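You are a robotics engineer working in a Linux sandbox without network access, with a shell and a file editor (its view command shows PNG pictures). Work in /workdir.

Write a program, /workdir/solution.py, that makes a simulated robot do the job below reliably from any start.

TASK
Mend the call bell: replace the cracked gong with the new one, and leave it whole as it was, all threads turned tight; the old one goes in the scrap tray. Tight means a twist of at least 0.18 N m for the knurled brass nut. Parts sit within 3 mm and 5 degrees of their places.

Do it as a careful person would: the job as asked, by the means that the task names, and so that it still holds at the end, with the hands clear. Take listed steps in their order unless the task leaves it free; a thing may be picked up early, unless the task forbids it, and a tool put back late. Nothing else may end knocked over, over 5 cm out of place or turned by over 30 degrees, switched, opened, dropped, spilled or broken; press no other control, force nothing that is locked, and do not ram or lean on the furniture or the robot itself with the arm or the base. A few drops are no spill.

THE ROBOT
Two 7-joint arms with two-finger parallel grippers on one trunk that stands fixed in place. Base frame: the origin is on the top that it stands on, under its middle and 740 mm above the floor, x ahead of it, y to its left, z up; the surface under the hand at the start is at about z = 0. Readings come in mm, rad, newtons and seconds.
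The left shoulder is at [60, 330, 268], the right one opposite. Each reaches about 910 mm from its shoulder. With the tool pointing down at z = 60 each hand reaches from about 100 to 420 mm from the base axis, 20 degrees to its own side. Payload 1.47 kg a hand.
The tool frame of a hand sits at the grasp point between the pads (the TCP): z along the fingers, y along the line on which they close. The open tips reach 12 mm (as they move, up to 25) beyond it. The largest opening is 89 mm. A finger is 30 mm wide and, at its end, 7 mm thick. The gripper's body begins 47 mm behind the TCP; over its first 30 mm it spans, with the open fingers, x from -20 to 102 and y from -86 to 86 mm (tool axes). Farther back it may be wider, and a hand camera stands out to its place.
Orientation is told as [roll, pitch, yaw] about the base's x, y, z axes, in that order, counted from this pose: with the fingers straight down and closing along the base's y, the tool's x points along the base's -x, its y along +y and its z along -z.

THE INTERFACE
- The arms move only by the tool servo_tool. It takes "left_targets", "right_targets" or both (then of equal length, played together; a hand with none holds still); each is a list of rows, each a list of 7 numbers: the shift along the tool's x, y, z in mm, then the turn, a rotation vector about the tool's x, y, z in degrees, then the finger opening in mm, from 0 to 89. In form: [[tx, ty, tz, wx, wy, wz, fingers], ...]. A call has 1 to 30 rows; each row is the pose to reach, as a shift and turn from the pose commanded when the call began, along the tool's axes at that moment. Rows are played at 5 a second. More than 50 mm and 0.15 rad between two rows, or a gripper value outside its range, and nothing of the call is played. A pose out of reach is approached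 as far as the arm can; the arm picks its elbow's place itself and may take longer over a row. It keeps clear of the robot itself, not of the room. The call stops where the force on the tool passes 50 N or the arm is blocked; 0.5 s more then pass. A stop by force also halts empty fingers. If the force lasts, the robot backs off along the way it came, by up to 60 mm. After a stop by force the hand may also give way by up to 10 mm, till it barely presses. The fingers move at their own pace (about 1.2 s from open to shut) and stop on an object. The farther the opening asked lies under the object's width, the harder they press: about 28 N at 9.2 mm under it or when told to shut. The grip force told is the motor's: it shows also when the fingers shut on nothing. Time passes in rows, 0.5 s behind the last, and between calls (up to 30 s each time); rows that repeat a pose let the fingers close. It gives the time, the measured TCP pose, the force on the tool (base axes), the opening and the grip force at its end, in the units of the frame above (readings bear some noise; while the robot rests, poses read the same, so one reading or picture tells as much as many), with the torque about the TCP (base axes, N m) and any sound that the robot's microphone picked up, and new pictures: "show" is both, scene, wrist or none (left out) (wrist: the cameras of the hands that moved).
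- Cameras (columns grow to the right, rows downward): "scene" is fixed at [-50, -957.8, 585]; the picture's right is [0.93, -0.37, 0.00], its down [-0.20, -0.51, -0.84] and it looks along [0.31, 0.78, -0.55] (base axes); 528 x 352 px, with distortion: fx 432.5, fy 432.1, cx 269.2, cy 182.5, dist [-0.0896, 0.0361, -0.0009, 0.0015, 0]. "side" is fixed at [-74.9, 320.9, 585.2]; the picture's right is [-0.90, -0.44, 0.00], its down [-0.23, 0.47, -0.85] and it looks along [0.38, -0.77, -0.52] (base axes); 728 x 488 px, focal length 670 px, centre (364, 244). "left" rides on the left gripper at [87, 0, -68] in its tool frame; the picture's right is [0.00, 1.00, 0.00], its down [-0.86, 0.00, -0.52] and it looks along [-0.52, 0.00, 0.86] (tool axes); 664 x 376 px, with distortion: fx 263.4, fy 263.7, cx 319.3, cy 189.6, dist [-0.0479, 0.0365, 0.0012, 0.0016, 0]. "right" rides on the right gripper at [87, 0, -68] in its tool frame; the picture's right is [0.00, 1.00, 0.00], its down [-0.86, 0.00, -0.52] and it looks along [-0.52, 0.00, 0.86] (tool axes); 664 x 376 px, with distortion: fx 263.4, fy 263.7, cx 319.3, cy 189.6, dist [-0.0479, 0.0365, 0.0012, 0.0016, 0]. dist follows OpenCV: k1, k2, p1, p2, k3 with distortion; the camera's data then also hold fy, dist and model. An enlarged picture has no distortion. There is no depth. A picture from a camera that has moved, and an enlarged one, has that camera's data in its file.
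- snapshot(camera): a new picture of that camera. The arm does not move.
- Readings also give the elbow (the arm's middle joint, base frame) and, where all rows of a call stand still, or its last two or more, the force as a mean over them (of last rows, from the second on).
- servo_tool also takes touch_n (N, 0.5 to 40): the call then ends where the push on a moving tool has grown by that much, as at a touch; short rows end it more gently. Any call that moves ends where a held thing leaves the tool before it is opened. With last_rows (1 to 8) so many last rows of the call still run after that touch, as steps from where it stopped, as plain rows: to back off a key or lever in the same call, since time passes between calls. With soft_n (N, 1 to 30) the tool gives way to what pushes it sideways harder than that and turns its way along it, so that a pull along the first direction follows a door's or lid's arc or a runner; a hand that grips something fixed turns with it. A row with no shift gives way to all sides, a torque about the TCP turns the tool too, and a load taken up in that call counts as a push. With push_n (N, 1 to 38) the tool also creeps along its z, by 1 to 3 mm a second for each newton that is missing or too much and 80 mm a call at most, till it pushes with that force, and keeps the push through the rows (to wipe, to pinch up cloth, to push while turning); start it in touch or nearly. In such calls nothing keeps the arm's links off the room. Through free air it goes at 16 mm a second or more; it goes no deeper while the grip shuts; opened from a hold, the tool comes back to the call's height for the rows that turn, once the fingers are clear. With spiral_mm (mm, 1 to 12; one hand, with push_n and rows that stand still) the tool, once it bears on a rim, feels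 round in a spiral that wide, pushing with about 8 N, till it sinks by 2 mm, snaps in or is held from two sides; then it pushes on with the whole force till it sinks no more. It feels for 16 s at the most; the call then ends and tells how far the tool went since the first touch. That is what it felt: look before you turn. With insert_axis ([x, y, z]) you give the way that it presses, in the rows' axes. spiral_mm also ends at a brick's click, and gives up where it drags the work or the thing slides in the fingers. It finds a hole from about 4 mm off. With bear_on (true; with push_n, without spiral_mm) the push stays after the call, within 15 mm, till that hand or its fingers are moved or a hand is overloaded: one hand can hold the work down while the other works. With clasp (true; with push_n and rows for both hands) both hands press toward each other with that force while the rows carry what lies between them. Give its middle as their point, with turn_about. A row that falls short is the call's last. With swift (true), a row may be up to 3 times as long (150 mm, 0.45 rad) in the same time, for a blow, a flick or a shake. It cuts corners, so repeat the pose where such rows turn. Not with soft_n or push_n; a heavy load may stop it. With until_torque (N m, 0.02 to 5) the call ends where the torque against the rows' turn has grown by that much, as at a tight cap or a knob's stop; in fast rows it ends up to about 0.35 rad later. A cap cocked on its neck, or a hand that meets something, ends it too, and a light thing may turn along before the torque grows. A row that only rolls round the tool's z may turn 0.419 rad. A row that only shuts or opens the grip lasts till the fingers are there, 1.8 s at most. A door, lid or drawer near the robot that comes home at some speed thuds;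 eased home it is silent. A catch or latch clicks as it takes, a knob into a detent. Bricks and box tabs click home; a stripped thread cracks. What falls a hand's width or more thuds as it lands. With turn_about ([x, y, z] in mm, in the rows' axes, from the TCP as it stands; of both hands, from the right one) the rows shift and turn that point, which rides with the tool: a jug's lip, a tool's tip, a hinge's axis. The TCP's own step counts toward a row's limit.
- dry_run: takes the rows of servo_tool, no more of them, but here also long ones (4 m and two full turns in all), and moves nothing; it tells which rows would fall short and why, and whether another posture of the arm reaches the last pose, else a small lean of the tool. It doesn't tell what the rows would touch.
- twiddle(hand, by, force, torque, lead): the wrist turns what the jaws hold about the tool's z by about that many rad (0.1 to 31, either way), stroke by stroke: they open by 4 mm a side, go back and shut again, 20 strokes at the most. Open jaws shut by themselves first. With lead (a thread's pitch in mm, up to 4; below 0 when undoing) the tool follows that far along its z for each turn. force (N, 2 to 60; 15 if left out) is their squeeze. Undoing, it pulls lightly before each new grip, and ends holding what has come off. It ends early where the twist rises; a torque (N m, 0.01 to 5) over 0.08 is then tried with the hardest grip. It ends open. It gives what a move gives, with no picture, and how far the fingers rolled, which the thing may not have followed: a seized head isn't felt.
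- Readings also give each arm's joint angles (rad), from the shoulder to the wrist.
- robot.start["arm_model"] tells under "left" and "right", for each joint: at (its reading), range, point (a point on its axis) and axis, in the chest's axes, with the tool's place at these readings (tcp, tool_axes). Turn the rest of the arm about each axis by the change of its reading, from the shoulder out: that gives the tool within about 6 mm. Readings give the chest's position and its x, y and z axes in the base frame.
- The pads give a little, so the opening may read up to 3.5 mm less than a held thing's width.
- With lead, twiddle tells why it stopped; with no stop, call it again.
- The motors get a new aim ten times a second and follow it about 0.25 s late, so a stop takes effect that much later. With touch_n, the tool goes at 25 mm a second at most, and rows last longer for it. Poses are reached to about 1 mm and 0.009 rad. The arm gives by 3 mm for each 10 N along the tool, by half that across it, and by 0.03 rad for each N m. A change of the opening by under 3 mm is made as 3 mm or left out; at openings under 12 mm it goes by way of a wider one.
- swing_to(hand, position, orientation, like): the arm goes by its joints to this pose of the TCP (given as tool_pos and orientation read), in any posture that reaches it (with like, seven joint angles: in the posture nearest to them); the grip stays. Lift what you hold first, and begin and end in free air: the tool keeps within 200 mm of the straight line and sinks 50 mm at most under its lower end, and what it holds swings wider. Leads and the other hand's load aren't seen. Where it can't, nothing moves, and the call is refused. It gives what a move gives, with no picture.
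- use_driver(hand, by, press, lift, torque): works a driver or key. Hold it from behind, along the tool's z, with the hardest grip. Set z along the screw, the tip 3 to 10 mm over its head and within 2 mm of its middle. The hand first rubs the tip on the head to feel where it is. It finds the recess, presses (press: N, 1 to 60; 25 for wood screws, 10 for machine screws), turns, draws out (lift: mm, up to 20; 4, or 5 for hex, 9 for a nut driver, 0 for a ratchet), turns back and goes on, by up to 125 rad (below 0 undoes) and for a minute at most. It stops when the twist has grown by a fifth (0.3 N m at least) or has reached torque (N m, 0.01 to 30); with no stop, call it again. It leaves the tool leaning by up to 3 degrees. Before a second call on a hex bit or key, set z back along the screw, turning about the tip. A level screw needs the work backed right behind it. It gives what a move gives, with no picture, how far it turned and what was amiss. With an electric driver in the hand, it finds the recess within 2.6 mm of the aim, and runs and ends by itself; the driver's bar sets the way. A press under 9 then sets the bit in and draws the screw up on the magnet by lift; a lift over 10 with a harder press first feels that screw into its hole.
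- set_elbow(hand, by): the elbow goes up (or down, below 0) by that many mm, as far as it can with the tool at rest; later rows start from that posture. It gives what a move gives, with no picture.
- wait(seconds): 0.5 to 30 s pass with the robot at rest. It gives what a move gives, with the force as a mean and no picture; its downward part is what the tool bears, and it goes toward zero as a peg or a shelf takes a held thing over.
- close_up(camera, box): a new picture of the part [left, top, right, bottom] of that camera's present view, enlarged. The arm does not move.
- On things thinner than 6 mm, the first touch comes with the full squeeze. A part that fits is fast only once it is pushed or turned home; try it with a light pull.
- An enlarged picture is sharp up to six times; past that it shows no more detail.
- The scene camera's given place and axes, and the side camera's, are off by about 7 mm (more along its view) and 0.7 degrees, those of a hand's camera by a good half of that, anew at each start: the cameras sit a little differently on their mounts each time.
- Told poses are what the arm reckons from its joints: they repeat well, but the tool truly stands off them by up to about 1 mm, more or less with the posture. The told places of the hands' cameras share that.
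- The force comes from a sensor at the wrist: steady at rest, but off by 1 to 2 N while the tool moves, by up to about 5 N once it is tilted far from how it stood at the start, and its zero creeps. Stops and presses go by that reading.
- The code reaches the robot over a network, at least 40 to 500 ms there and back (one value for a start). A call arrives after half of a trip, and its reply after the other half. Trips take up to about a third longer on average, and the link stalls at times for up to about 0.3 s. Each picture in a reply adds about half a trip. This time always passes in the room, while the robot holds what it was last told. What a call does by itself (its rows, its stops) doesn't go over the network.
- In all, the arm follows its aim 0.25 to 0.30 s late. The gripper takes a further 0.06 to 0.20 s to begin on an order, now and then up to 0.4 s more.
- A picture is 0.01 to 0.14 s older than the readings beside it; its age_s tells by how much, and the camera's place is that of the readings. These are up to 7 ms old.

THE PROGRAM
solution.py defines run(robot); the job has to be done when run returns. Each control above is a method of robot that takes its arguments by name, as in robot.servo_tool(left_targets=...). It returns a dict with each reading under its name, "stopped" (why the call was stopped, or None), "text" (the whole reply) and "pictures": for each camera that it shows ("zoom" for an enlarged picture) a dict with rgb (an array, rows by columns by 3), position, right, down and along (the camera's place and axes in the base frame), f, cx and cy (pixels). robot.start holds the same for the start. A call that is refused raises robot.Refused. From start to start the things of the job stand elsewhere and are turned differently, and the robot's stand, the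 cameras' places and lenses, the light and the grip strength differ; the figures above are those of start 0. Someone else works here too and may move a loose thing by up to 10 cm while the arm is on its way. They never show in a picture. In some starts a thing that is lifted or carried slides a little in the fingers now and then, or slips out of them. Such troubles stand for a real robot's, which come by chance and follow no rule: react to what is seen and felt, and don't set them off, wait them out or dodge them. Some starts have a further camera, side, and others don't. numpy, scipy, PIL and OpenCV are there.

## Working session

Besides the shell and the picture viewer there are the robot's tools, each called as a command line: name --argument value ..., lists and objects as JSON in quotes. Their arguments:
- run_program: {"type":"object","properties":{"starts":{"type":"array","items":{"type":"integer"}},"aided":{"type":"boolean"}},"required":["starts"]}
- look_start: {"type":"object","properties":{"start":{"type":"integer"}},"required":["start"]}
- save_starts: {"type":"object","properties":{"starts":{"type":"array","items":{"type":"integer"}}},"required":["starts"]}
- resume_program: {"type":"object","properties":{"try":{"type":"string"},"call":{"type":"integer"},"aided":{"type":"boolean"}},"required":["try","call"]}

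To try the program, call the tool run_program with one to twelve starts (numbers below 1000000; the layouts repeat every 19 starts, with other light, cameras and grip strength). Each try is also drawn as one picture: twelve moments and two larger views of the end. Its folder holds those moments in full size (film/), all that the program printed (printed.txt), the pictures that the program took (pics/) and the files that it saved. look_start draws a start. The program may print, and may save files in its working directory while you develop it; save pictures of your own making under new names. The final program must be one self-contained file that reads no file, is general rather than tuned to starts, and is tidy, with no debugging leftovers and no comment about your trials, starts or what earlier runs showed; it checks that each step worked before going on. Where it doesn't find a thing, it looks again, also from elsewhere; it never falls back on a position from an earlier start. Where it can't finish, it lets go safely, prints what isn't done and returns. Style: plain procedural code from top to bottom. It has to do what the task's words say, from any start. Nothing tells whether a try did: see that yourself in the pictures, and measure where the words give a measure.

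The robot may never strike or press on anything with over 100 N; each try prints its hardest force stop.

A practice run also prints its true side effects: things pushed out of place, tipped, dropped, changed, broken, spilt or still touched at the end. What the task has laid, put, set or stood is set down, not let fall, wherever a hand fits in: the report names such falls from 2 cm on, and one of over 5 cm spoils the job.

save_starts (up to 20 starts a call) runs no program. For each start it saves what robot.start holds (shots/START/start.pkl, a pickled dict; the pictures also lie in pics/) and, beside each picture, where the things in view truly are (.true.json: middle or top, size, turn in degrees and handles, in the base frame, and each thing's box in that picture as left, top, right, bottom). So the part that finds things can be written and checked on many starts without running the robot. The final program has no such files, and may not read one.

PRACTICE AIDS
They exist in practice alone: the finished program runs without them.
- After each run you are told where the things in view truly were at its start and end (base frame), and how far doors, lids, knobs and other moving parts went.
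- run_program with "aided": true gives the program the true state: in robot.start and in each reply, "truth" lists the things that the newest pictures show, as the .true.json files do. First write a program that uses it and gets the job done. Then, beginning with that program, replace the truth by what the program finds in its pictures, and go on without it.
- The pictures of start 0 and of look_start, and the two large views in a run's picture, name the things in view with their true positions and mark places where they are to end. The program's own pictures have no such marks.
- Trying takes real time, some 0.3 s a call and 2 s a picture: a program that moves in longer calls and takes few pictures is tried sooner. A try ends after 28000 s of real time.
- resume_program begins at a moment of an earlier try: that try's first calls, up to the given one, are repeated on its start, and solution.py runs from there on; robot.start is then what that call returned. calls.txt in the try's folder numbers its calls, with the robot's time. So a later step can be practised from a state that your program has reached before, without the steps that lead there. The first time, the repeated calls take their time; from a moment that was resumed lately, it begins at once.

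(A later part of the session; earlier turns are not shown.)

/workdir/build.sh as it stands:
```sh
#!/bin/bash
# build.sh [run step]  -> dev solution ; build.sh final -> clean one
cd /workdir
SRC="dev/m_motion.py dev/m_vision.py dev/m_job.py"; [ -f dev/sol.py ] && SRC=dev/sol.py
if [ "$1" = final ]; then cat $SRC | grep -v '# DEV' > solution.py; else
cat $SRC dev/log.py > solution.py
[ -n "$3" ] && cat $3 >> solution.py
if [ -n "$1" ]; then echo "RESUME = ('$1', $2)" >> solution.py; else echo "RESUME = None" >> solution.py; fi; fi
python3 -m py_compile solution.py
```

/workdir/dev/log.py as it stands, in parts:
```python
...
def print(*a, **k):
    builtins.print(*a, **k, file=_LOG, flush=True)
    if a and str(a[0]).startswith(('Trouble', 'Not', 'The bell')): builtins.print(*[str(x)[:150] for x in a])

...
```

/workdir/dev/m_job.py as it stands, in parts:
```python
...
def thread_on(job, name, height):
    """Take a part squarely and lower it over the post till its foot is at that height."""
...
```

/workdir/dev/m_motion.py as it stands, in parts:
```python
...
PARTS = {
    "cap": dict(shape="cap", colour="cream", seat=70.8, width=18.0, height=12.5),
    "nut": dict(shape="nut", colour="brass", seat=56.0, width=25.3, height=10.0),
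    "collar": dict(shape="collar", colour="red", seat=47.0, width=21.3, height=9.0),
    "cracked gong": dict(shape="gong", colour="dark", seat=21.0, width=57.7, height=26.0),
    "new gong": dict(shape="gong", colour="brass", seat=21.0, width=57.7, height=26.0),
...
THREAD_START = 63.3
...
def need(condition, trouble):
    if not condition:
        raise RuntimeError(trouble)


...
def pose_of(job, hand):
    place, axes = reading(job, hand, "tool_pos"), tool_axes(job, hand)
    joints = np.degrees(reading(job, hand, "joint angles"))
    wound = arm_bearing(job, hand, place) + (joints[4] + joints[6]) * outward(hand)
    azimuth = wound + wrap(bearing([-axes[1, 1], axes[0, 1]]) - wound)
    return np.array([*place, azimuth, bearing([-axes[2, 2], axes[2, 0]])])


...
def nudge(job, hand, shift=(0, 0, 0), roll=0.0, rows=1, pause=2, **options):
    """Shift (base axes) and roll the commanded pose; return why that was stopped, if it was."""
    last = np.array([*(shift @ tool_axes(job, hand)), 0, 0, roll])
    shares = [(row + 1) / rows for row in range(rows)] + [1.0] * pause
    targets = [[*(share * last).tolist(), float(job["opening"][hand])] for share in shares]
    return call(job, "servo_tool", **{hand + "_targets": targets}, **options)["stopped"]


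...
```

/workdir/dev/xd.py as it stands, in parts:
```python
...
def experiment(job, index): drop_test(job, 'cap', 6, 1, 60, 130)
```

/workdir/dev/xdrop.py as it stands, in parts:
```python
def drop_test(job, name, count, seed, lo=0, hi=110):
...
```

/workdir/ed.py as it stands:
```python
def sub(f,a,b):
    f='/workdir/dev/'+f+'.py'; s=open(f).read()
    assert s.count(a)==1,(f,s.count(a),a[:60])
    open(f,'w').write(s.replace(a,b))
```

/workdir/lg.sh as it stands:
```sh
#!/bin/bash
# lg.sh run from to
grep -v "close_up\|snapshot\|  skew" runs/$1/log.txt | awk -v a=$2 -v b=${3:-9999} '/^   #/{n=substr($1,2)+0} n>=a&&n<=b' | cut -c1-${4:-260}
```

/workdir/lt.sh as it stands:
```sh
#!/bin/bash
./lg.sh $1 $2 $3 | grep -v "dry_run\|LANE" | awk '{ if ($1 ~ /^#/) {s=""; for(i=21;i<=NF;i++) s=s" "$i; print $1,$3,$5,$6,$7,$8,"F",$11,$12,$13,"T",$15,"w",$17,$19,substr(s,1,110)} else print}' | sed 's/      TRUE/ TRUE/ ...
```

```bash
cd /workdir && grep STEP runs/035_start78/log.txt runs/035_start85/log.txt | cut -d: -f2 && cat > mkdrop.sh <<'E'
#!/bin/bash
# mkdrop.sh run step name count seed lo hi
cd /workdir; cp dev/xdrop.py dev/xd.py
echo "def experiment(job, index): drop_test(job, '$3', $4, $5, ${6:-0}, ${7:-110})" >> dev/xd.py
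./build.sh runs/$1 $2 dev/xd.py; grep "STEP $2 " runs/$1/log.txt
E
chmod +x mkdrop.sh; ./mkdrop.sh 035_start78 11 cap 6 1 60 130
```

```text
STEP 0 find_bell after call 0
STEP 1 survey after call 6
STEP 2 clear_lane after call 24
STEP 3 put_aside cap after call 24
STEP 4 put_aside nut after call 65
STEP 5 put_aside collar after call 122
STEP 6 scrap_gong after call 138
STEP 7 fit_loose new gong after call 160
STEP 8 fit_loose collar after call 199
STEP 9 screw_nut after call 226
STEP 10 tighten_nut after call 273
STEP 11 fit_cap after call 322
STEP 0 find_bell after call 0
STEP 1 survey after call 6
STEP 2 clear_lane after call 24
STEP 3 put_aside cap after call 24
STEP 4 put_aside nut after call 62
STEP 5 put_aside collar after call 121
STEP 6 scrap_gong after call 137
STEP 7 fit_loose new gong after call 156
STEP 8 fit_loose collar after call 177
STEP 9 screw_nut after call 199
STEP 10 tighten_nut after call 225
STEP 11 fit_cap after call 266
STEP 11 fit_cap after call 322
```

```bash
cd /workdir && ./build.sh final && grep -c DEV solution.py; wc -l solution.py
```

```text
0
1388 solution.py
```

run_program --starts '[98,112,103]'

```text
start 98: the program ran to its end; ended at 1028 s after 402 calls; force stops 0; side effects: none; picture: runs/037_start98/film.png
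truly, at the start (base frame, mm): gong middle [293.0, -249.0, 13.0], turned -54.0 degrees; knurled brass nut middle [320.0, -380.0, 61.0], turned -90.0 degrees; cream plunger cap middle [320.0, -380.0, 77.0], turned -90.0 degrees; cracked gong middle [320.0, -380.0, 34.0], turned -90.0 degrees; scrap top [270.0, -589.0, 4.0], turned -112.0 degrees; call bell leaflet middle [590.0, -393.0, 133.0], turned -83.0 degrees; black bell base middle [320.0, -380.0, 40.0], turned -90.0 degrees; brown cover frame middle [350.0, -5.0, 5.0], turned -3.0 degrees; green fuse carrier middle [440.0, 150.0, 11.0], turned -91.0 degrees; scrap tray middle [270.0, -589.0, 15.0], turned -112.0 degrees; red lens middle [360.0, 125.0, 6.0], turned -90.0 degrees
truly, at the end (base frame, mm): gong middle [319.0, -380.0, 34.0], turned -37.0 degrees; red collar middle [320.0, -380.0, 51.0], turned -101.0 degrees; knurled brass nut middle [320.0, -380.0, 61.0], turned -123.0 degrees; cream plunger cap middle [320.0, -380.0, 77.0], turned -93.0 degrees; cracked gong middle [269.0, -590.0, 17.0], turned -85.0 degrees; scrap top [270.0, -589.0, 4.0], turned -112.0 degrees; black bell base middle [320.0, -380.0, 40.0], turned -90.0 degrees; brown fan knob middle [245.0, 125.0, 7.0], turned -92.0 degrees; red lens middle [360.0, 125.0, 6.0], turned -90.0 degrees; green fuse carrier middle [440.0, 150.0, 11.0], turned -91.0 degrees; call bell leaflet middle [590.0, -393.0, 133.0], turned -83.0 degrees; brown cover frame middle [350.0, -5.0, 5.0], turned -3.0 degrees; scrap tray middle [270.0, -589.0, 15.0], turned -112.0 degrees
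Trouble: the new gong does not go down the post.
The bell is mended and the cracked gong is in the scrap tray.

start 112: the program ran to its end; ended at 809 s after 312 calls; force stops 0; side effects: none; picture: runs/037_start112/film.png
truly, at the start (base frame, mm): gong middle [281.0, -172.0, 13.0], turned -79.0 degrees; red collar middle [320.0, -380.0, 51.0], turned -90.0 degrees; knurled brass nut middle [320.0, -380.0, 61.0], turned -90.0 degrees; cream plunger cap middle [320.0, -380.0, 77.0], turned -90.0 degrees; cracked gong middle [320.0, -380.0, 34.0], turned -90.0 degrees; scrap top [291.0, -537.0, 4.0], turned -96.0 degrees; brown cover frame middle [350.0, -5.0, 5.0], turned -3.0 degrees; green fuse carrier middle [440.0, 150.0, 11.0], turned -91.0 degrees; red lens middle [360.0, 125.0, 6.0], turned -90.0 degrees; scrap tray middle [291.0, -537.0, 15.0], turned -96.0 degrees; call bell leaflet middle [588.0, -369.0, 133.0], turned -85.0 degrees; black bell base middle [320.0, -380.0, 40.0], turned -90.0 degrees
truly, at the end (base frame, mm): gong middle [320.0, -383.0, 34.0], turned -84.0 degrees; red collar middle [319.0, -382.0, 51.0], turned -83.0 degrees; knurled brass nut middle [319.0, -383.0, 61.0], turned 7.0 degrees; cream plunger cap middle [319.0, -383.0, 77.0], turned -102.0 degrees; cracked gong middle [291.0, -538.0, 17.0], turned -124.0 degrees; scrap top [291.0, -537.0, 4.0], turned -96.0 degrees; black bell base middle [319.0, -383.0, 40.0], turned -93.0 degrees; brown fan knob middle [245.0, 125.0, 7.0], turned -92.0 degrees; red lens middle [360.0, 125.0, 6.0], turned -90.0 degrees; scrap tray middle [291.0, -537.0, 15.0], turned -96.0 degrees; call bell leaflet middle [588.0, -369.0, 133.0], turned -85.0 degrees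; green fuse carrier middle [440.0, 150.0, 11.0], turned -91.0 degrees; brown cover frame middle [350.0, -5.0, 5.0], turned -3.0 degrees
The bell is mended and the cracked gong is in the scrap tray.

start 103: the program ran to its end; ended at 905 s after 332 calls; force stops 0; side effects: none; picture: runs/037_start103/film.png
truly, at the start (base frame, mm): gong middle [195.0, 315.0, 13.0], turned -140.0 degrees; red collar middle [220.0, 120.0, 51.0], turned -90.0 degrees; knurled brass nut middle [220.0, 120.0, 61.0], turned -90.0 degrees; cream plunger cap middle [220.0, 120.0, 77.0], turned -90.0 degrees; cracked gong middle [220.0, 120.0, 34.0], turned -90.0 degrees; scrap top [159.0, -47.0, 4.0], turned -112.0 degrees; call bell leaflet middle [487.0, 173.0, 133.0], turned -88.0 degrees; green fuse carrier middle [340.0, 650.0, 11.0], turned -91.0 degrees; brown cover frame middle [250.0, 495.0, 5.0], turned -3.0 degrees; red lens middle [260.0, 625.0, 6.0], turned -90.0 degrees; black bell base middle [220.0, 120.0, 40.0], turned -90.0 degrees; brown fan knob middle [145.0, 625.0, 7.0], turned -92.0 degrees; scrap tray middle [159.0, -47.0, 15.0], turned -112.0 degrees; switch board leaflet middle [519.0, 850.0, 133.0], turned -90.0 degrees
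truly, at the end (base frame, mm): gong middle [218.0, 123.0, 34.0], turned -108.0 degrees; red collar middle [218.0, 124.0, 51.0], turned -119.0 degrees; knurled brass nut middle [218.0, 124.0, 61.0], turned -34.0 degrees; cream plunger cap middle [218.0, 124.0, 77.0], turned -98.0 degrees; cracked gong middle [157.0, -49.0, 17.0], turned -109.0 degrees; scrap top [159.0, -47.0, 4.0], turned -112.0 degrees; black bell base middle [218.0, 124.0, 40.0], turned -91.0 degrees; call bell leaflet middle [487.0, 173.0, 133.0], turned -88.0 degrees; scrap tray middle [159.0, -47.0, 15.0], turned -112.0 degrees
The bell is mended and the cracked gong is in the scrap tray.
```

```bash
cd /workdir && cp solution.py bak/final_037.py; grep -n "LANDED" runs/035_start78/log.txt | cut -c1-80; python3 summ.py 035; n=160; ./lt.sh 035_start78 172 200 200
```

```text
309:LANDED new gong [0.04 0.73 0.1 ]
345:LANDED collar [ 0.54 -0.27 19.7 ]
352:LANDED collar [-0.66 -0.47 19.3 ]
359:LANDED collar [-0.36  0.53 -0.2 ]
422:LANDED nut [-0.6   0.18  0.1 ]
537:LANDED cap [-0.03  0.13  6.4 ]
544:LANDED cap [0.17 0.43 6.2 ]
551:LANDED cap [-0.33  0.03  5.9 ]
558:LANDED cap [-0.03 -0.77  6.9 ]
565:LANDED cap [0.27 0.93 6.3 ]
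572:LANDED cap [-0.53  0.63  2.6 ]
579:LANDED cap [-0.13  0.13  5.5 ]
586:LANDED cap [-0.63  1.13  0.  ]
== runs/035_start78
T0.12 | T0.03 | new gong [ 0.01 -0.43 0. ] 0.92 -0.5 | collar [-0.06 -0.04 -0. ] 1.0 -0.15 | LIE nut 1.08 [ 182. -129.4 0.8 -90. 2. ] [[0.79, 0.09], [0.89, -0.42], [0.85, 0.01]] | nut [-0.24 -0.15 0. ] 0.92 -0.13 | T0.26 | T0.29 | past-snug 7 | cap [ 0.19 -0.3 0. ] 0.86 -0.12
== runs/035_start85
s3 #54 se r base[-1, -2, 0, -1, 0] | T0.13 | T0.02 | s4 #112 tw r base[-2, 0, 0, 4, 0] | new gong [-0.22 0.1 -0. ] 0.9 -0.38 | collar [-0.09 0.25 0. ] 0.99 -0.15 | nut [ 0.18 0.41 -0. ] 0.97 -0.13 | T0.32 | T0.29 | past-snug 6 | cap [-0.34 0.15 0. ] 0.86 -0.09
== runs/035_start86
T0.13 | T0.03 | s6 #148 se l Trouble: the cracked gong slipped out of the fingers. | x | x | x | x | x | x | x | x | x | x | x | s6 #244 close_up {'camera': Trouble: the cracked gong is not in sight. | x | x | x | x | x | x | x | x | x | x | x | x | s6 #345 close_up {'camera': Trouble: the cracked gong is not in sight. | x | x | x | x | x | x | x | x | x | x | x | x | s6 #446 close_up {'camera': Trouble: the cracked gong is not in sight. | x | x | x | x | x | x | x | x | x | x | x | x | x | s6 #553 close_up {'camera': Trouble: the cracked gong is not in sight. | x | x | x | x | x | x | x | x | x | x | x | x | s6 #654 close_up {'camera': Trouble: the cracked gong is not in sight.
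CHOSE 27.2 [ 162.1 -129.3   26.4  -86.6    8.1] 13.0
#173 r 162.1 -129.6 65.2 -86.7 F 0.1 -0.1 0.1 T -0.01 w 57.2 27 
 TRUE gong [162, -126, 52] y-137 t0
#174 r 162.1 -129.7 35.5 -86.7 F 0.0 0.1 -0.3 T -0.01 w 56.8 28 
 TRUE gong [162, -126, 22] y-137 t0
#175 r 162.2 -129.4 26.3 -86.7 F 0.2 -0.2 -0.2 T -0.01 w 56.8 27  stopped in row 8 (right hand): touch
 TRUE gong [162, -126, 13] y-136 t0
#176 r 162.2 -129.4 26.3 -86.7 F 0.5 -0.1 -0.1 T -0.01 w 69.2 0 
#177 r 162.5 -129.7 130.1 -86.8 F -0.1 0.0 0.1 T -0.01 w 69.2 0 
SEEN new gong [ 163.94 -126.81    0.      0.      0.  ] 0.88 -0.25
CHOSE 0.6 [ 163.9 -126.8   24.3  -87.1    0. ] 19.8
#180 r 163.7 -125.8 130.5 -86.9 F 0.0 -0.1 -0.2 T 0.01 w 73.2 0 
SEEN new gong [ 164.06 -127.2     0.      0.      0.  ] 0.86 -0.34
#182 r 164.4 -127.2 130.3 -86.9 F 0.1 0.3 0.3 T 0.01 w 73.2 0 
#183 r 163.8 -128.2 59.1 -87.3 F 0.5 0.2 0.1 T 0.0 w 73.2 0 
SEEN new gong [ 163.   -126.75    0.      0.      0.  ] 0.82 -0.5
#185 r 163.6 -126.0 24.3 -87.3 F -0.2 0.2 0.0 T 0.0 w 73.2 0 
SEEN new gong [ 162.36 -126.62    0.      0.      0.  ] 0.83 -0.64
#187 r 162.4 -126.7 24.3 -87.3 F 0.3 0.3 -0.1 T 0.0 w 73.2 0 
#188 r 162.4 -126.7 24.3 -86.9 F 0.0 0.3 0.3 T -0.01 w 56.8 27 
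HELD {'name': 'new gong', 'middle': array([-0.03835667, -0.        , 11.30029197]), 'square': np.True_, 'tilt': 0.0}
#189 r 162.6 -126.8 32.1 -86.9 F 0.2 0.2 -0.2 T 0.02 w 56.8 28 
 TRUE gong [162, -126, 21] y-136 t0
#190 r 319.8 -279.2 115.5 -86.9 F 0.5 0.2 -0.5 T 0.01 w 56.8 27 
 TRUE gong [319, -279, 104] y-136 t0
BELL [ 321.28 -280.67] 0.72 -0.11
INHAND new gong [ 0.01 -0.43  0.  ] 0.92 -0.5
#193 r 320.6 -280.7 107.4 -86.9 F -0.4 0.0 -0.4 T 0.0 w 56.8 27 
 TRUE gong [320, -280, 96] y-136 t0
#194 r 320.9 -280.0 45.4 -86.8 F -0.3 0.0 0.9 T 0.02 w 56.8 27  stopped in row 29 (right hand): touch
 TRUE gong [320, -280, 34] y-136 t0
LANDED new gong [0.04 0.73 0.1 ]
#195 r 320.9 -280.0 45.3 -86.9 F 0.1 -0.2 0.5 T 0.02 w 70.0 0 
#196 r 320.5 -280.7 130.3 -87.0 F 0.3 0.1 -0.1 T 0.01 w 70.0 0 
#197 r 321.5 -281.2 130.1 -87.0 F 0.2 0.2 -0.1 T 0.01 w 73.2 0 
BELL [ 321.12 -281.19] 0.92 -0.16
POST new gong [0.44 0.02 1.05] 0.67 -0.19
STEP 8 fit_loose collar after call 199
CHOSE 0.6 [ 378.1 -198.5   27.9  -82.5    0. ] 23.5
```

View /workdir/runs/037_start98/film.png

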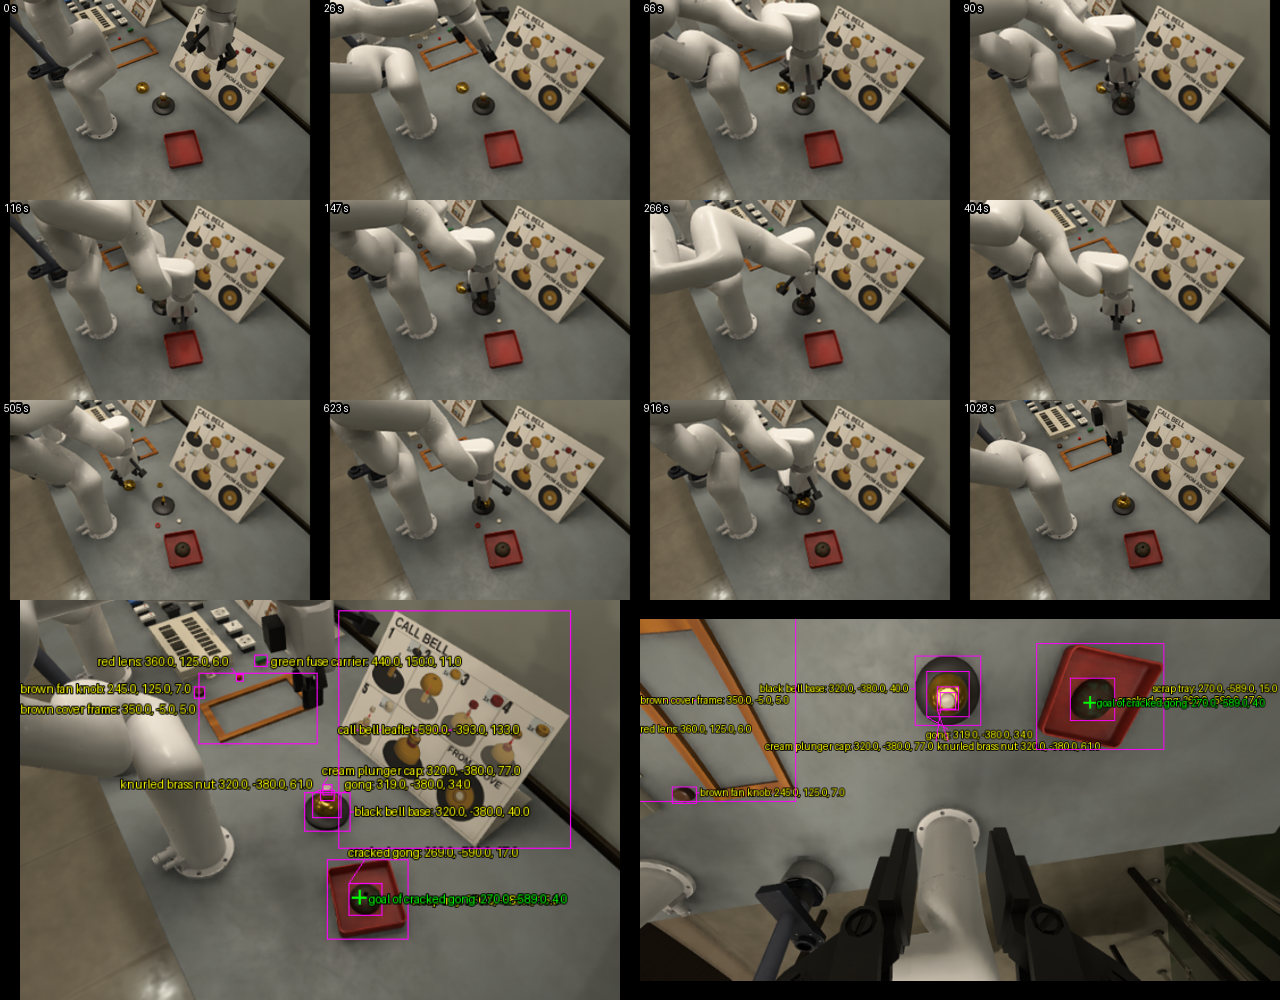

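```bash
cd /workdir && head -c 600 runs/037_start98/calls.txt; echo; grep -n "spiral" runs/037_start98/calls.txt | cut -c1-200; for d in runs/031* runs/034_start79 runs/034_start86 runs/035* runs/036*; do echo "$d: $(grep LANDED $d/log.txt | sed 's/LANDED //; s/new gong/gong/; s/[][]/ /g' | awk '{ if ($1!=p) printf " | %s", $1; p=$1; printf " (%.1f,%.1f)%.1f", $2,$3,$4}')"; done
```

```text
1 5.2 s servo_tool
2 5.5 s snapshot
3 7.2 s servo_tool
4 13.2 s servo_tool
5 13.5 s snapshot
6 15.1 s servo_tool
7 20.4 s servo_tool
8 20.7 s snapshot
9 21.2 s close_up
10 26.4 s servo_tool
11 26.7 s snapshot
12 27.2 s close_up
13 32.4 s servo_tool
14 32.7 s snapshot
15 33.2 s close_up
16 35.8 s servo_tool
17 36.1 s snapshot
18 36.6 s close_up
19 42.0 s servo_tool
20 42.3 s snapshot
21 42.9 s close_up
22 48.3 s servo_tool
23 48.6 s snapshot
24 49.1 s close_up
25 52.2 s servo_tool
26 52.5 s close_up
27 53.0 s close_up
28 55.1 s servo_tool
29 55.4 s close_up
30 57.8 s servo_tool
31 60.3 s swing_
runs/031_start57:  | gong (0.2,-0.4)0.1 | collar (0.2,0.1)0.2 | nut (-0.1,-0.3)0.4 | cap (0.3,0.1)0.2
runs/031_start63:  | gong (0.2,0.2)23.0 (-0.1,-0.2)22.9 (-0.7,0.2)22.4 (0.1,-0.6)22.4 (1.0,0.2)23.4 (-0.4,-0.0)0.3 | collar (0.3,-0.4)0.3 | nut (-0.1,0.6)2.5 (-0.6,-0.2)0.1 | cap (0.4,0.1)6.2 (0.3,-0.1)-0.0
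runs/031_start66:  | gong (0.5,0.4)-0.2 | collar (-0.4,-0.3)-0.1 | nut (-0.3,0.3)0.1 | cap (-0.4,0.4)-0.3
runs/031_start67:  | gong (0.3,-0.3)0.1 | collar (-0.2,-0.3)7.8 (0.1,-0.5)3.7 (0.0,-0.1)3.8 (0.5,-0.6)-0.4 | nut (-0.9,-0.3)1.0
runs/031_start71:  | gong (-0.4,0.7)0.0 | collar (-0.2,-0.1)2.2 (0.3,-0.5)2.5 (-0.0,0.2)2.3 (0.1,-0.4)2.1 (0.7,0.2)2.2 (-0.4,-0.2)2.2 (-0.0,-0.7)1.9 (0.2,0.5)3.7 (-0.6,-0.3)2.0 (0.9,0.2)1.9 (-0.2,0.9)3.7 (0.5,-0.5)2.0 | nut (0.4,-0.2)-0.1 | cap (0.0,-0.2)0.1
runs/031_start72:  | gong (-0.1,0.1)0.0 | collar (0.3,0.0)0.2 | nut (-0.7,0.5)0.4 | cap (-0.1,-0.0)-0.1
runs/034_start79:  | gong (-0.3,-0.5)-0.1 | collar (0.2,0.1)0.0 | nut (-0.4,0.1)0.0 | cap (-0.0,0.4)6.4 (0.3,-0.6)7.1 (-0.3,0.5)-0.1
runs/034_start86:  | gong (0.1,-0.4)0.3 | collar (-0.0,0.1)18.9 (-0.2,0.2)-0.1 | nut (-0.3,-0.3)0.1 | cap (0.6,-0.0)6.0 (0.5,-0.4)6.0 (-0.1,-0.5)0.1
runs/035_start78:  | gong (0.0,0.7)0.1 | collar (0.5,-0.3)19.7 (-0.7,-0.5)19.3 (-0.4,0.5)-0.2 | nut (-0.6,0.2)0.1 | cap (-0.0,0.1)6.4 (0.2,0.4)6.2 (-0.3,0.0)5.9 (-0.0,-0.8)6.9 (0.3,0.9)6.3 (-0.5,0.6)2.6 (-0.1,0.1)5.5 (-0.6,1.1)0.0
runs/035_start85:  | gong (0.0,-0.4)-0.3 | collar (-0.1,-0.2)0.1 | nut (0.0,0.1)0.1 | cap (0.0,-0.9)7.0 (0.3,0.3)0.1
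runs/035_start86: 
runs/036_start86:  | gong (0.5,-0.5)0.1 | collar (0.3,-0.7)-0.1 | nut (-0.3,-0.5)0.1 | cap (-0.5,-0.6)0.3
```

```bash
cd /workdir && sed -n 155,245p runs/037_start98/calls.txt | awk '{printf "%s:%s:%s ", $1,$2,substr($4,1,5)}'; echo; ls runs/037_start98/pics/*.png | xargs -n1 basename | tr '\n' ' '
```

```text
155:440.2:servo 156:442.9:servo 157:444.6:servo 158:447.0:servo 159:447.2:close 160:451.1:servo 161:451.4:snaps 162:451.9:dry_r 163:455.9:servo 164:456.2:close 165:457.4:servo 166:461.7:servo 167:462.0:close 168:464.8:servo 169:467.6:servo 170:467.9:snaps 171:473.1:servo 172:473.4:snaps 173:478.5:servo 174:478.9:snaps 175:481.5:servo 176:481.8:close 177:486.9:servo 178:487.3:close 179:492.4:servo 180:492.7:close 181:497.5:dry_r 182:499.5:servo 183:499.8:close 184:501.0:servo 185:505.2:servo 186:505.5:close 187:508.3:servo 188:508.6:close 189:510.6:servo 190:512.0:servo 191:515.5:servo 192:515.8:close 193:516.2:close 194:517.8:servo 195:524.1:servo 196:525.2:servo 197:526.6:servo 198:528.2:servo 199:529.2:servo 200:530.7:servo 201:532.3:servo 202:533.3:servo 203:534.7:servo 204:536.4:servo 205:537.4:servo 206:538.8:servo 207:540.5:servo 208:541.5:servo 209:543.1:servo 210:544.7:servo 211:545.7:servo 212:547.1:servo 213:548.8:servo 214:549.8:servo 215:551.2:servo 216:552.8:servo 217:553.8:servo 218:555.2:servo 219:556.8:servo 220:557.8:servo 221:559.2:servo 222:560.9:servo 223:561.9:servo 224:563.4:servo 225:564.9:servo 226:565.9:servo 227:567.4:servo 228:568.9:servo 229:569.9:servo 230:571.3:servo 231:577.9:servo 232:581.6:servo 233:582.3:dry_r 234:585.1:servo 235:587.4:servo 236:589.5:servo 237:591.2:servo 238:593.6:servo 239:593.9:close 240:595.5:servo 241:595.8:dry_r 242:597.7:servo 243:598.0:close 244:599.2:servo 245:603.4:servo 
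000_left.png 000_right.png 000_scene.png 000_side.png 003_left.png 007_right.png 011_right.png 012_zoom.png 015_right.png 016_zoom.png 019_right.png 020_zoom.png 022_right.png 023_zoom.png 026_right.png 027_zoom.png 030_right.png 031_zoom.png 033_zoom.png 034_zoom.png 037_zoom.png 044_zoom.png 061_zoom.png 064_zoom.png 082_zoom.png 084_zoom.png 085_zoom.png 088_zoom.png 091_zoom.png 112_zoom.png 134_zoom.png 138_zoom.png 153_zoom.png 157_zoom.png 158_zoom.png 161_zoom.png 174_zoom.png 176_right.png 178_zoom.png 179_zoom.png 183_zoom.png 192_zoom.png 195_right.png 198_zoom.png 201_zoom.png 204_right.png 206_right.png 209_right.png 211_zoom.png 213_zoom.png 215_zoom.png 218_zoom.png 222_zoom.png 224_zoom.png 228_zoom.png 229_zoom.png 278_zoom.png 282_zoom.png 285_zoom.png 287_zoom.png 291_zoom.png 292_zoom.png 299_zoom.png 300_zoom.png 303_zoom.png 306_zoom.png 308_zoom.png 312_zoom.png 313_zoom.png 320_zoom.png 321_zoom.png 324_zoom.png 327_zoom.png 329_zoom.png 334_zoom.png 335_zoom.png 343_zoom.png 351_zoom.png 352_zoom.png 354_zoom.png 360_zoom.png 371_zoom.png 374_zoom.png 392_zoom.png 407_zoom.png 411_zoom.png 413_zoom.png 417_zoom.png 418_zoom.png 431_zoom.png 432_zoom.png 448_zoom.png 449_zoom.png 
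```

```bash
cd /workdir && P=runs/037_start98/pics; python3 mont.py pics/m.png 4 $P/222_zoom.png $P/224_zoom.png $P/228_zoom.png $P/229_zoom.png $P/285_zoom.png $P/287_zoom.png $P/291_zoom.png $P/292_zoom.png; cat mont.py
```

```text
import sys,cv2,numpy as np
out=sys.argv[1]; n=int(sys.argv[2]); fs=sys.argv[3:]
ims=[cv2.imread(f) for f in fs]
W=max(i.shape[1] for i in ims);H=max(i.shape[0] for i in ims)
R=(len(ims)+n-1)//n
M=np.zeros((R*H,n*W,3),np.uint8)
for k,i in enumerate(ims):
    i=i.copy();cv2.putText(i,fs[k].split('/')[-1],(4,14),0,0.45,(0,255,255),1)
    M[k//n*H:k//n*H+i.shape[0],k%n*W:k%n*W+i.shape[1]]=i
if M.shape[1]>1600: M=cv2.resize(M,None,fx=1600/M.shape[1],fy=1600/M.shape[1],interpolation=cv2.INTER_AREA)
cv2.imwrite(out,M)
```

View /workdir/pics/m.png

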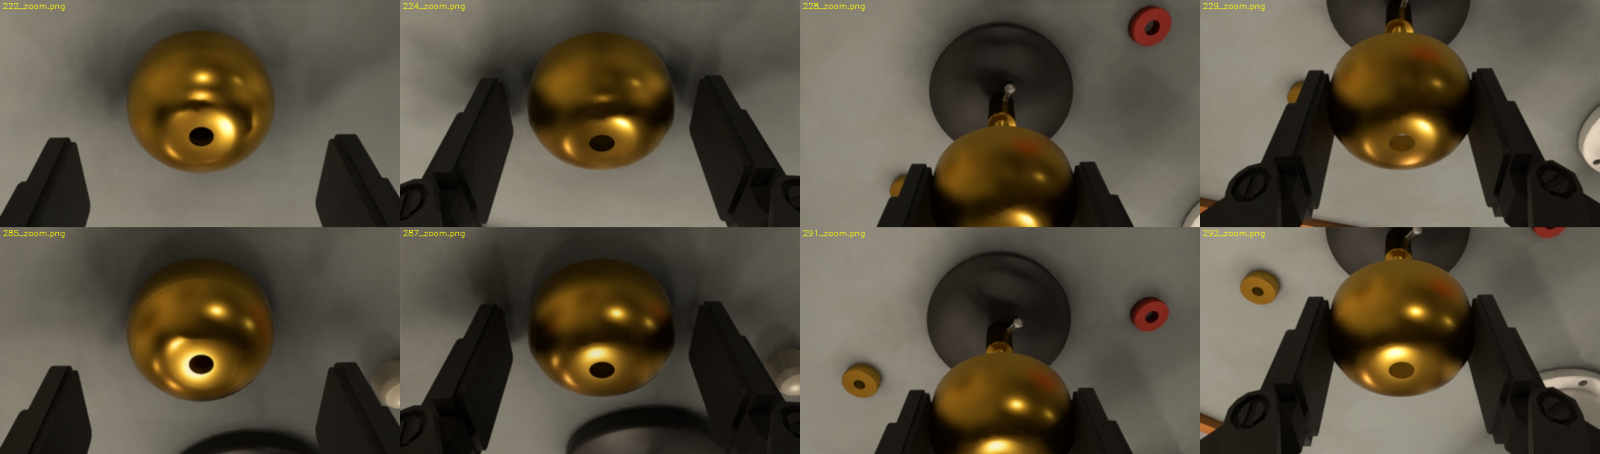

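```bash
cd /workdir && cat > solution.py <<'E'
def run(robot):
    s = robot.start
    print({k: v for k, v in s.items() if k.startswith('right') and 'joint' not in k}, s['stopped'])
    r = robot.snapshot(camera='right')
    T = r['truth']; T = T['things'] if isinstance(T, dict) else T
    for t in T:
        if t['name'] in ('gong', 'black bell base'): print(t)
    robot.close_up(camera='right', box=[220, 130, 420, 330])
    robot.close_up(camera='scene', box=[240, 140, 320, 210])
E
```

```text
(no output)
```

resume_program --try "037_start98" --call 198 --aided true

```text
start 98: the program ran to its end; ended at 530 s after 3 calls; force stops 0; side effects: cb gong is still touched; picture: runs/038_start98/film.png
truly, at the start (base frame, mm): gong middle [293.0, -249.0, 13.0], turned -54.0 degrees; knurled brass nut middle [320.0, -380.0, 61.0], turned -90.0 degrees; cream plunger cap middle [320.0, -380.0, 77.0], turned -90.0 degrees; cracked gong middle [320.0, -380.0, 34.0], turned -90.0 degrees; scrap top [270.0, -589.0, 4.0], turned -112.0 degrees; call bell leaflet middle [590.0, -393.0, 133.0], turned -83.0 degrees; black bell base middle [320.0, -380.0, 40.0], turned -90.0 degrees; brown cover frame middle [350.0, -5.0, 5.0], turned -3.0 degrees; green fuse carrier middle [440.0, 150.0, 11.0], turned -91.0 degrees; scrap tray middle [270.0, -589.0, 15.0], turned -112.0 degrees; red lens middle [360.0, 125.0, 6.0], turned -90.0 degrees
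truly, at the end (base frame, mm): gong middle [319.0, -380.0, 34.0], turned -57.0 degrees; red collar middle [249.0, -451.0, 5.0], turned -96.0 degrees; knurled brass nut middle [367.0, -276.0, 5.0], turned -111.0 degrees; cream plunger cap middle [329.0, -481.0, 7.0], turned -93.0 degrees; cracked gong middle [269.0, -590.0, 17.0], turned -85.0 degrees; scrap top [270.0, -589.0, 4.0], turned -112.0 degrees; black bell base middle [319.0, -380.0, 40.0], turned -89.0 degrees; scrap tray middle [270.0, -589.0, 15.0], turned -112.0 degrees; call bell leaflet middle [590.0, -393.0, 133.0], turned -83.0 degrees; brown fan knob middle [245.0, 125.0, 7.0], turned -92.0 degrees; red lens middle [360.0, 125.0, 6.0], turned -90.0 degrees; brown cover frame middle [350.0, -5.0, 5.0], turned -3.0 degrees; green fuse carrier middle [440.0, 150.0, 11.0], turned -91.0 degrees
{'right_tool_pos': [318.4, -379.3, 48.6], 'right_orientation': [0.0, 0.004, 1.89], 'right_force': [0.9, -1.6, 0.0], 'right_ft_torque': [0.23, 0.07, 0.0], 'right_gripper_width': 56.0, 'right_grip_force': 26.9, 'right_elbow': [21.9, -312.9, 563.0]} stopped in row 4 (right hand): the force on the tool changed by as much as was asked; the commanded pose now lies on the row's line, as far along as the tool got
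{'name': 'gong', 'centre': [319.0, -380.0, 34.0], 'size': [58.0, 58.0, 26.0], 'yaw': -57.0, 'tilt': 0, 'foot_top_z': [21.0, 47.0]}
{'name': 'black bell base', 'centre': [319.0, -380.0, 40.0], 'size': [96.0, 96.0, 79.0], 'yaw': -89.0, 'tilt': 0, 'foot_top_z': [0.0, 79.0]}
```

```bash
cd /workdir && python3 - <<'E'
from ed import sub
sub('m_job','''def thread_on(job, name, height):
    """Take a part squarely and lower it over the post till its foot is at that height."""''','''def thread_on(job, name, height, slack):
    """Take a part squarely and lower it over the post till its foot is at about that height."""''')
sub('m_job','''        if pose_of(job, hand)[2] < target[2] + 1.3:
            break
''','''        if pose_of(job, hand)[2] < target[2] + slack:
            job["post"][name], job["held"] = height, None
            return
''')
sub('m_job','''    else:
        nudge(job, hand, push_n=8, spiral_mm=3)
    need(pose_of(job, hand)[2] < target[2] + 2, f"the {name} does not go down the post")
    job["post"][name] = height
    job["held"] = None
''','''    need(False, f"the {name} does not go down the post")
''')
sub('m_job','''thread_on(job, name, PARTS[name]["seat"])''','''thread_on(job, name, PARTS[name]["seat"], 6)''')
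sub('m_job','''thread_on(job, "nut", THREAD_START)''','''thread_on(job, "nut", THREAD_START, 1.3)''')
sub('m_job','''thread_on(job, "cap", PARTS["cap"]["seat"] + 1)''','''thread_on(job, "cap", PARTS["cap"]["seat"] + 1, 2)''')
E
./mkdrop.sh 035_start78 11 cap 6 1 60 130
```

```text
STEP 11 fit_cap after call 322
```

resume_program --try "035_start78" --call 322 --aided true

```text
start 78: the program ran to its end; ended at 1250 s after 251 calls; force stops 0; side effects: none; picture: runs/039_start78/film.png
truly, at the start (base frame, mm): gong middle [173.0, -156.0, 13.0], turned -145.0 degrees; red collar middle [320.0, -280.0, 51.0], turned -90.0 degrees; knurled brass nut middle [320.0, -280.0, 61.0], turned -90.0 degrees; cream plunger cap middle [320.0, -280.0, 77.0], turned -90.0 degrees; cracked gong middle [320.0, -280.0, 34.0], turned -90.0 degrees; scrap top [314.0, -439.0, 4.0], turned -91.0 degrees; brown cover frame middle [350.0, 95.0, 5.0], turned -3.0 degrees; scrap tray middle [314.0, -439.0, 15.0], turned -91.0 degrees; call bell leaflet middle [549.0, -290.0, 133.0], turned -92.0 degrees; black bell base middle [320.0, -280.0, 40.0], turned -90.0 degrees; red lens middle [360.0, 225.0, 6.0], turned -90.0 degrees; green fuse carrier middle [440.0, 250.0, 11.0], turned -91.0 degrees
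truly, at the end (base frame, mm): gong middle [321.0, -281.0, 34.0], turned -138.0 degrees; red collar middle [321.0, -281.0, 51.0], turned -97.0 degrees; knurled brass nut middle [320.0, -281.0, 61.0], turned -116.0 degrees; cream plunger cap middle [298.0, -352.0, 9.0], turned 127.0 degrees; cracked gong middle [313.0, -445.0, 17.0], turned -122.0 degrees; scrap top [313.0, -440.0, 4.0], turned -90.0 degrees; black bell base middle [320.0, -281.0, 40.0], turned -89.0 degrees; scrap tray middle [313.0, -440.0, 15.0], turned -90.0 degrees; call bell leaflet middle [549.0, -290.0, 133.0], turned -92.0 degrees; brown fan knob middle [245.0, 225.0, 7.0], turned -92.0 degrees; brown cover frame middle [350.0, 95.0, 5.0], turned -3.0 degrees; red lens middle [360.0, 225.0, 6.0], turned -90.0 degrees; green fuse carrier middle [440.0, 250.0, 11.0], turned -91.0 degrees
drop 0 cap d 96 z 66 lay [35.0, 88.0, 7.0] tilt 0 -> OK calls 337-367 tilt now 0
drop 1 cap d 70 z 81 lay [26.0, 65.0, 59.0] tilt 0 -> OK calls 381-412 tilt now 87
Trouble: the cap is not where it was seen.
Trouble: the cap is not where it was seen.
Trouble: the cap is not where it was seen.
drop 2 cap d 82 z 69 lay [-23.0, -71.0, 9.0] tilt 87 -> FAIL calls 452-573 tilt now 87
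```

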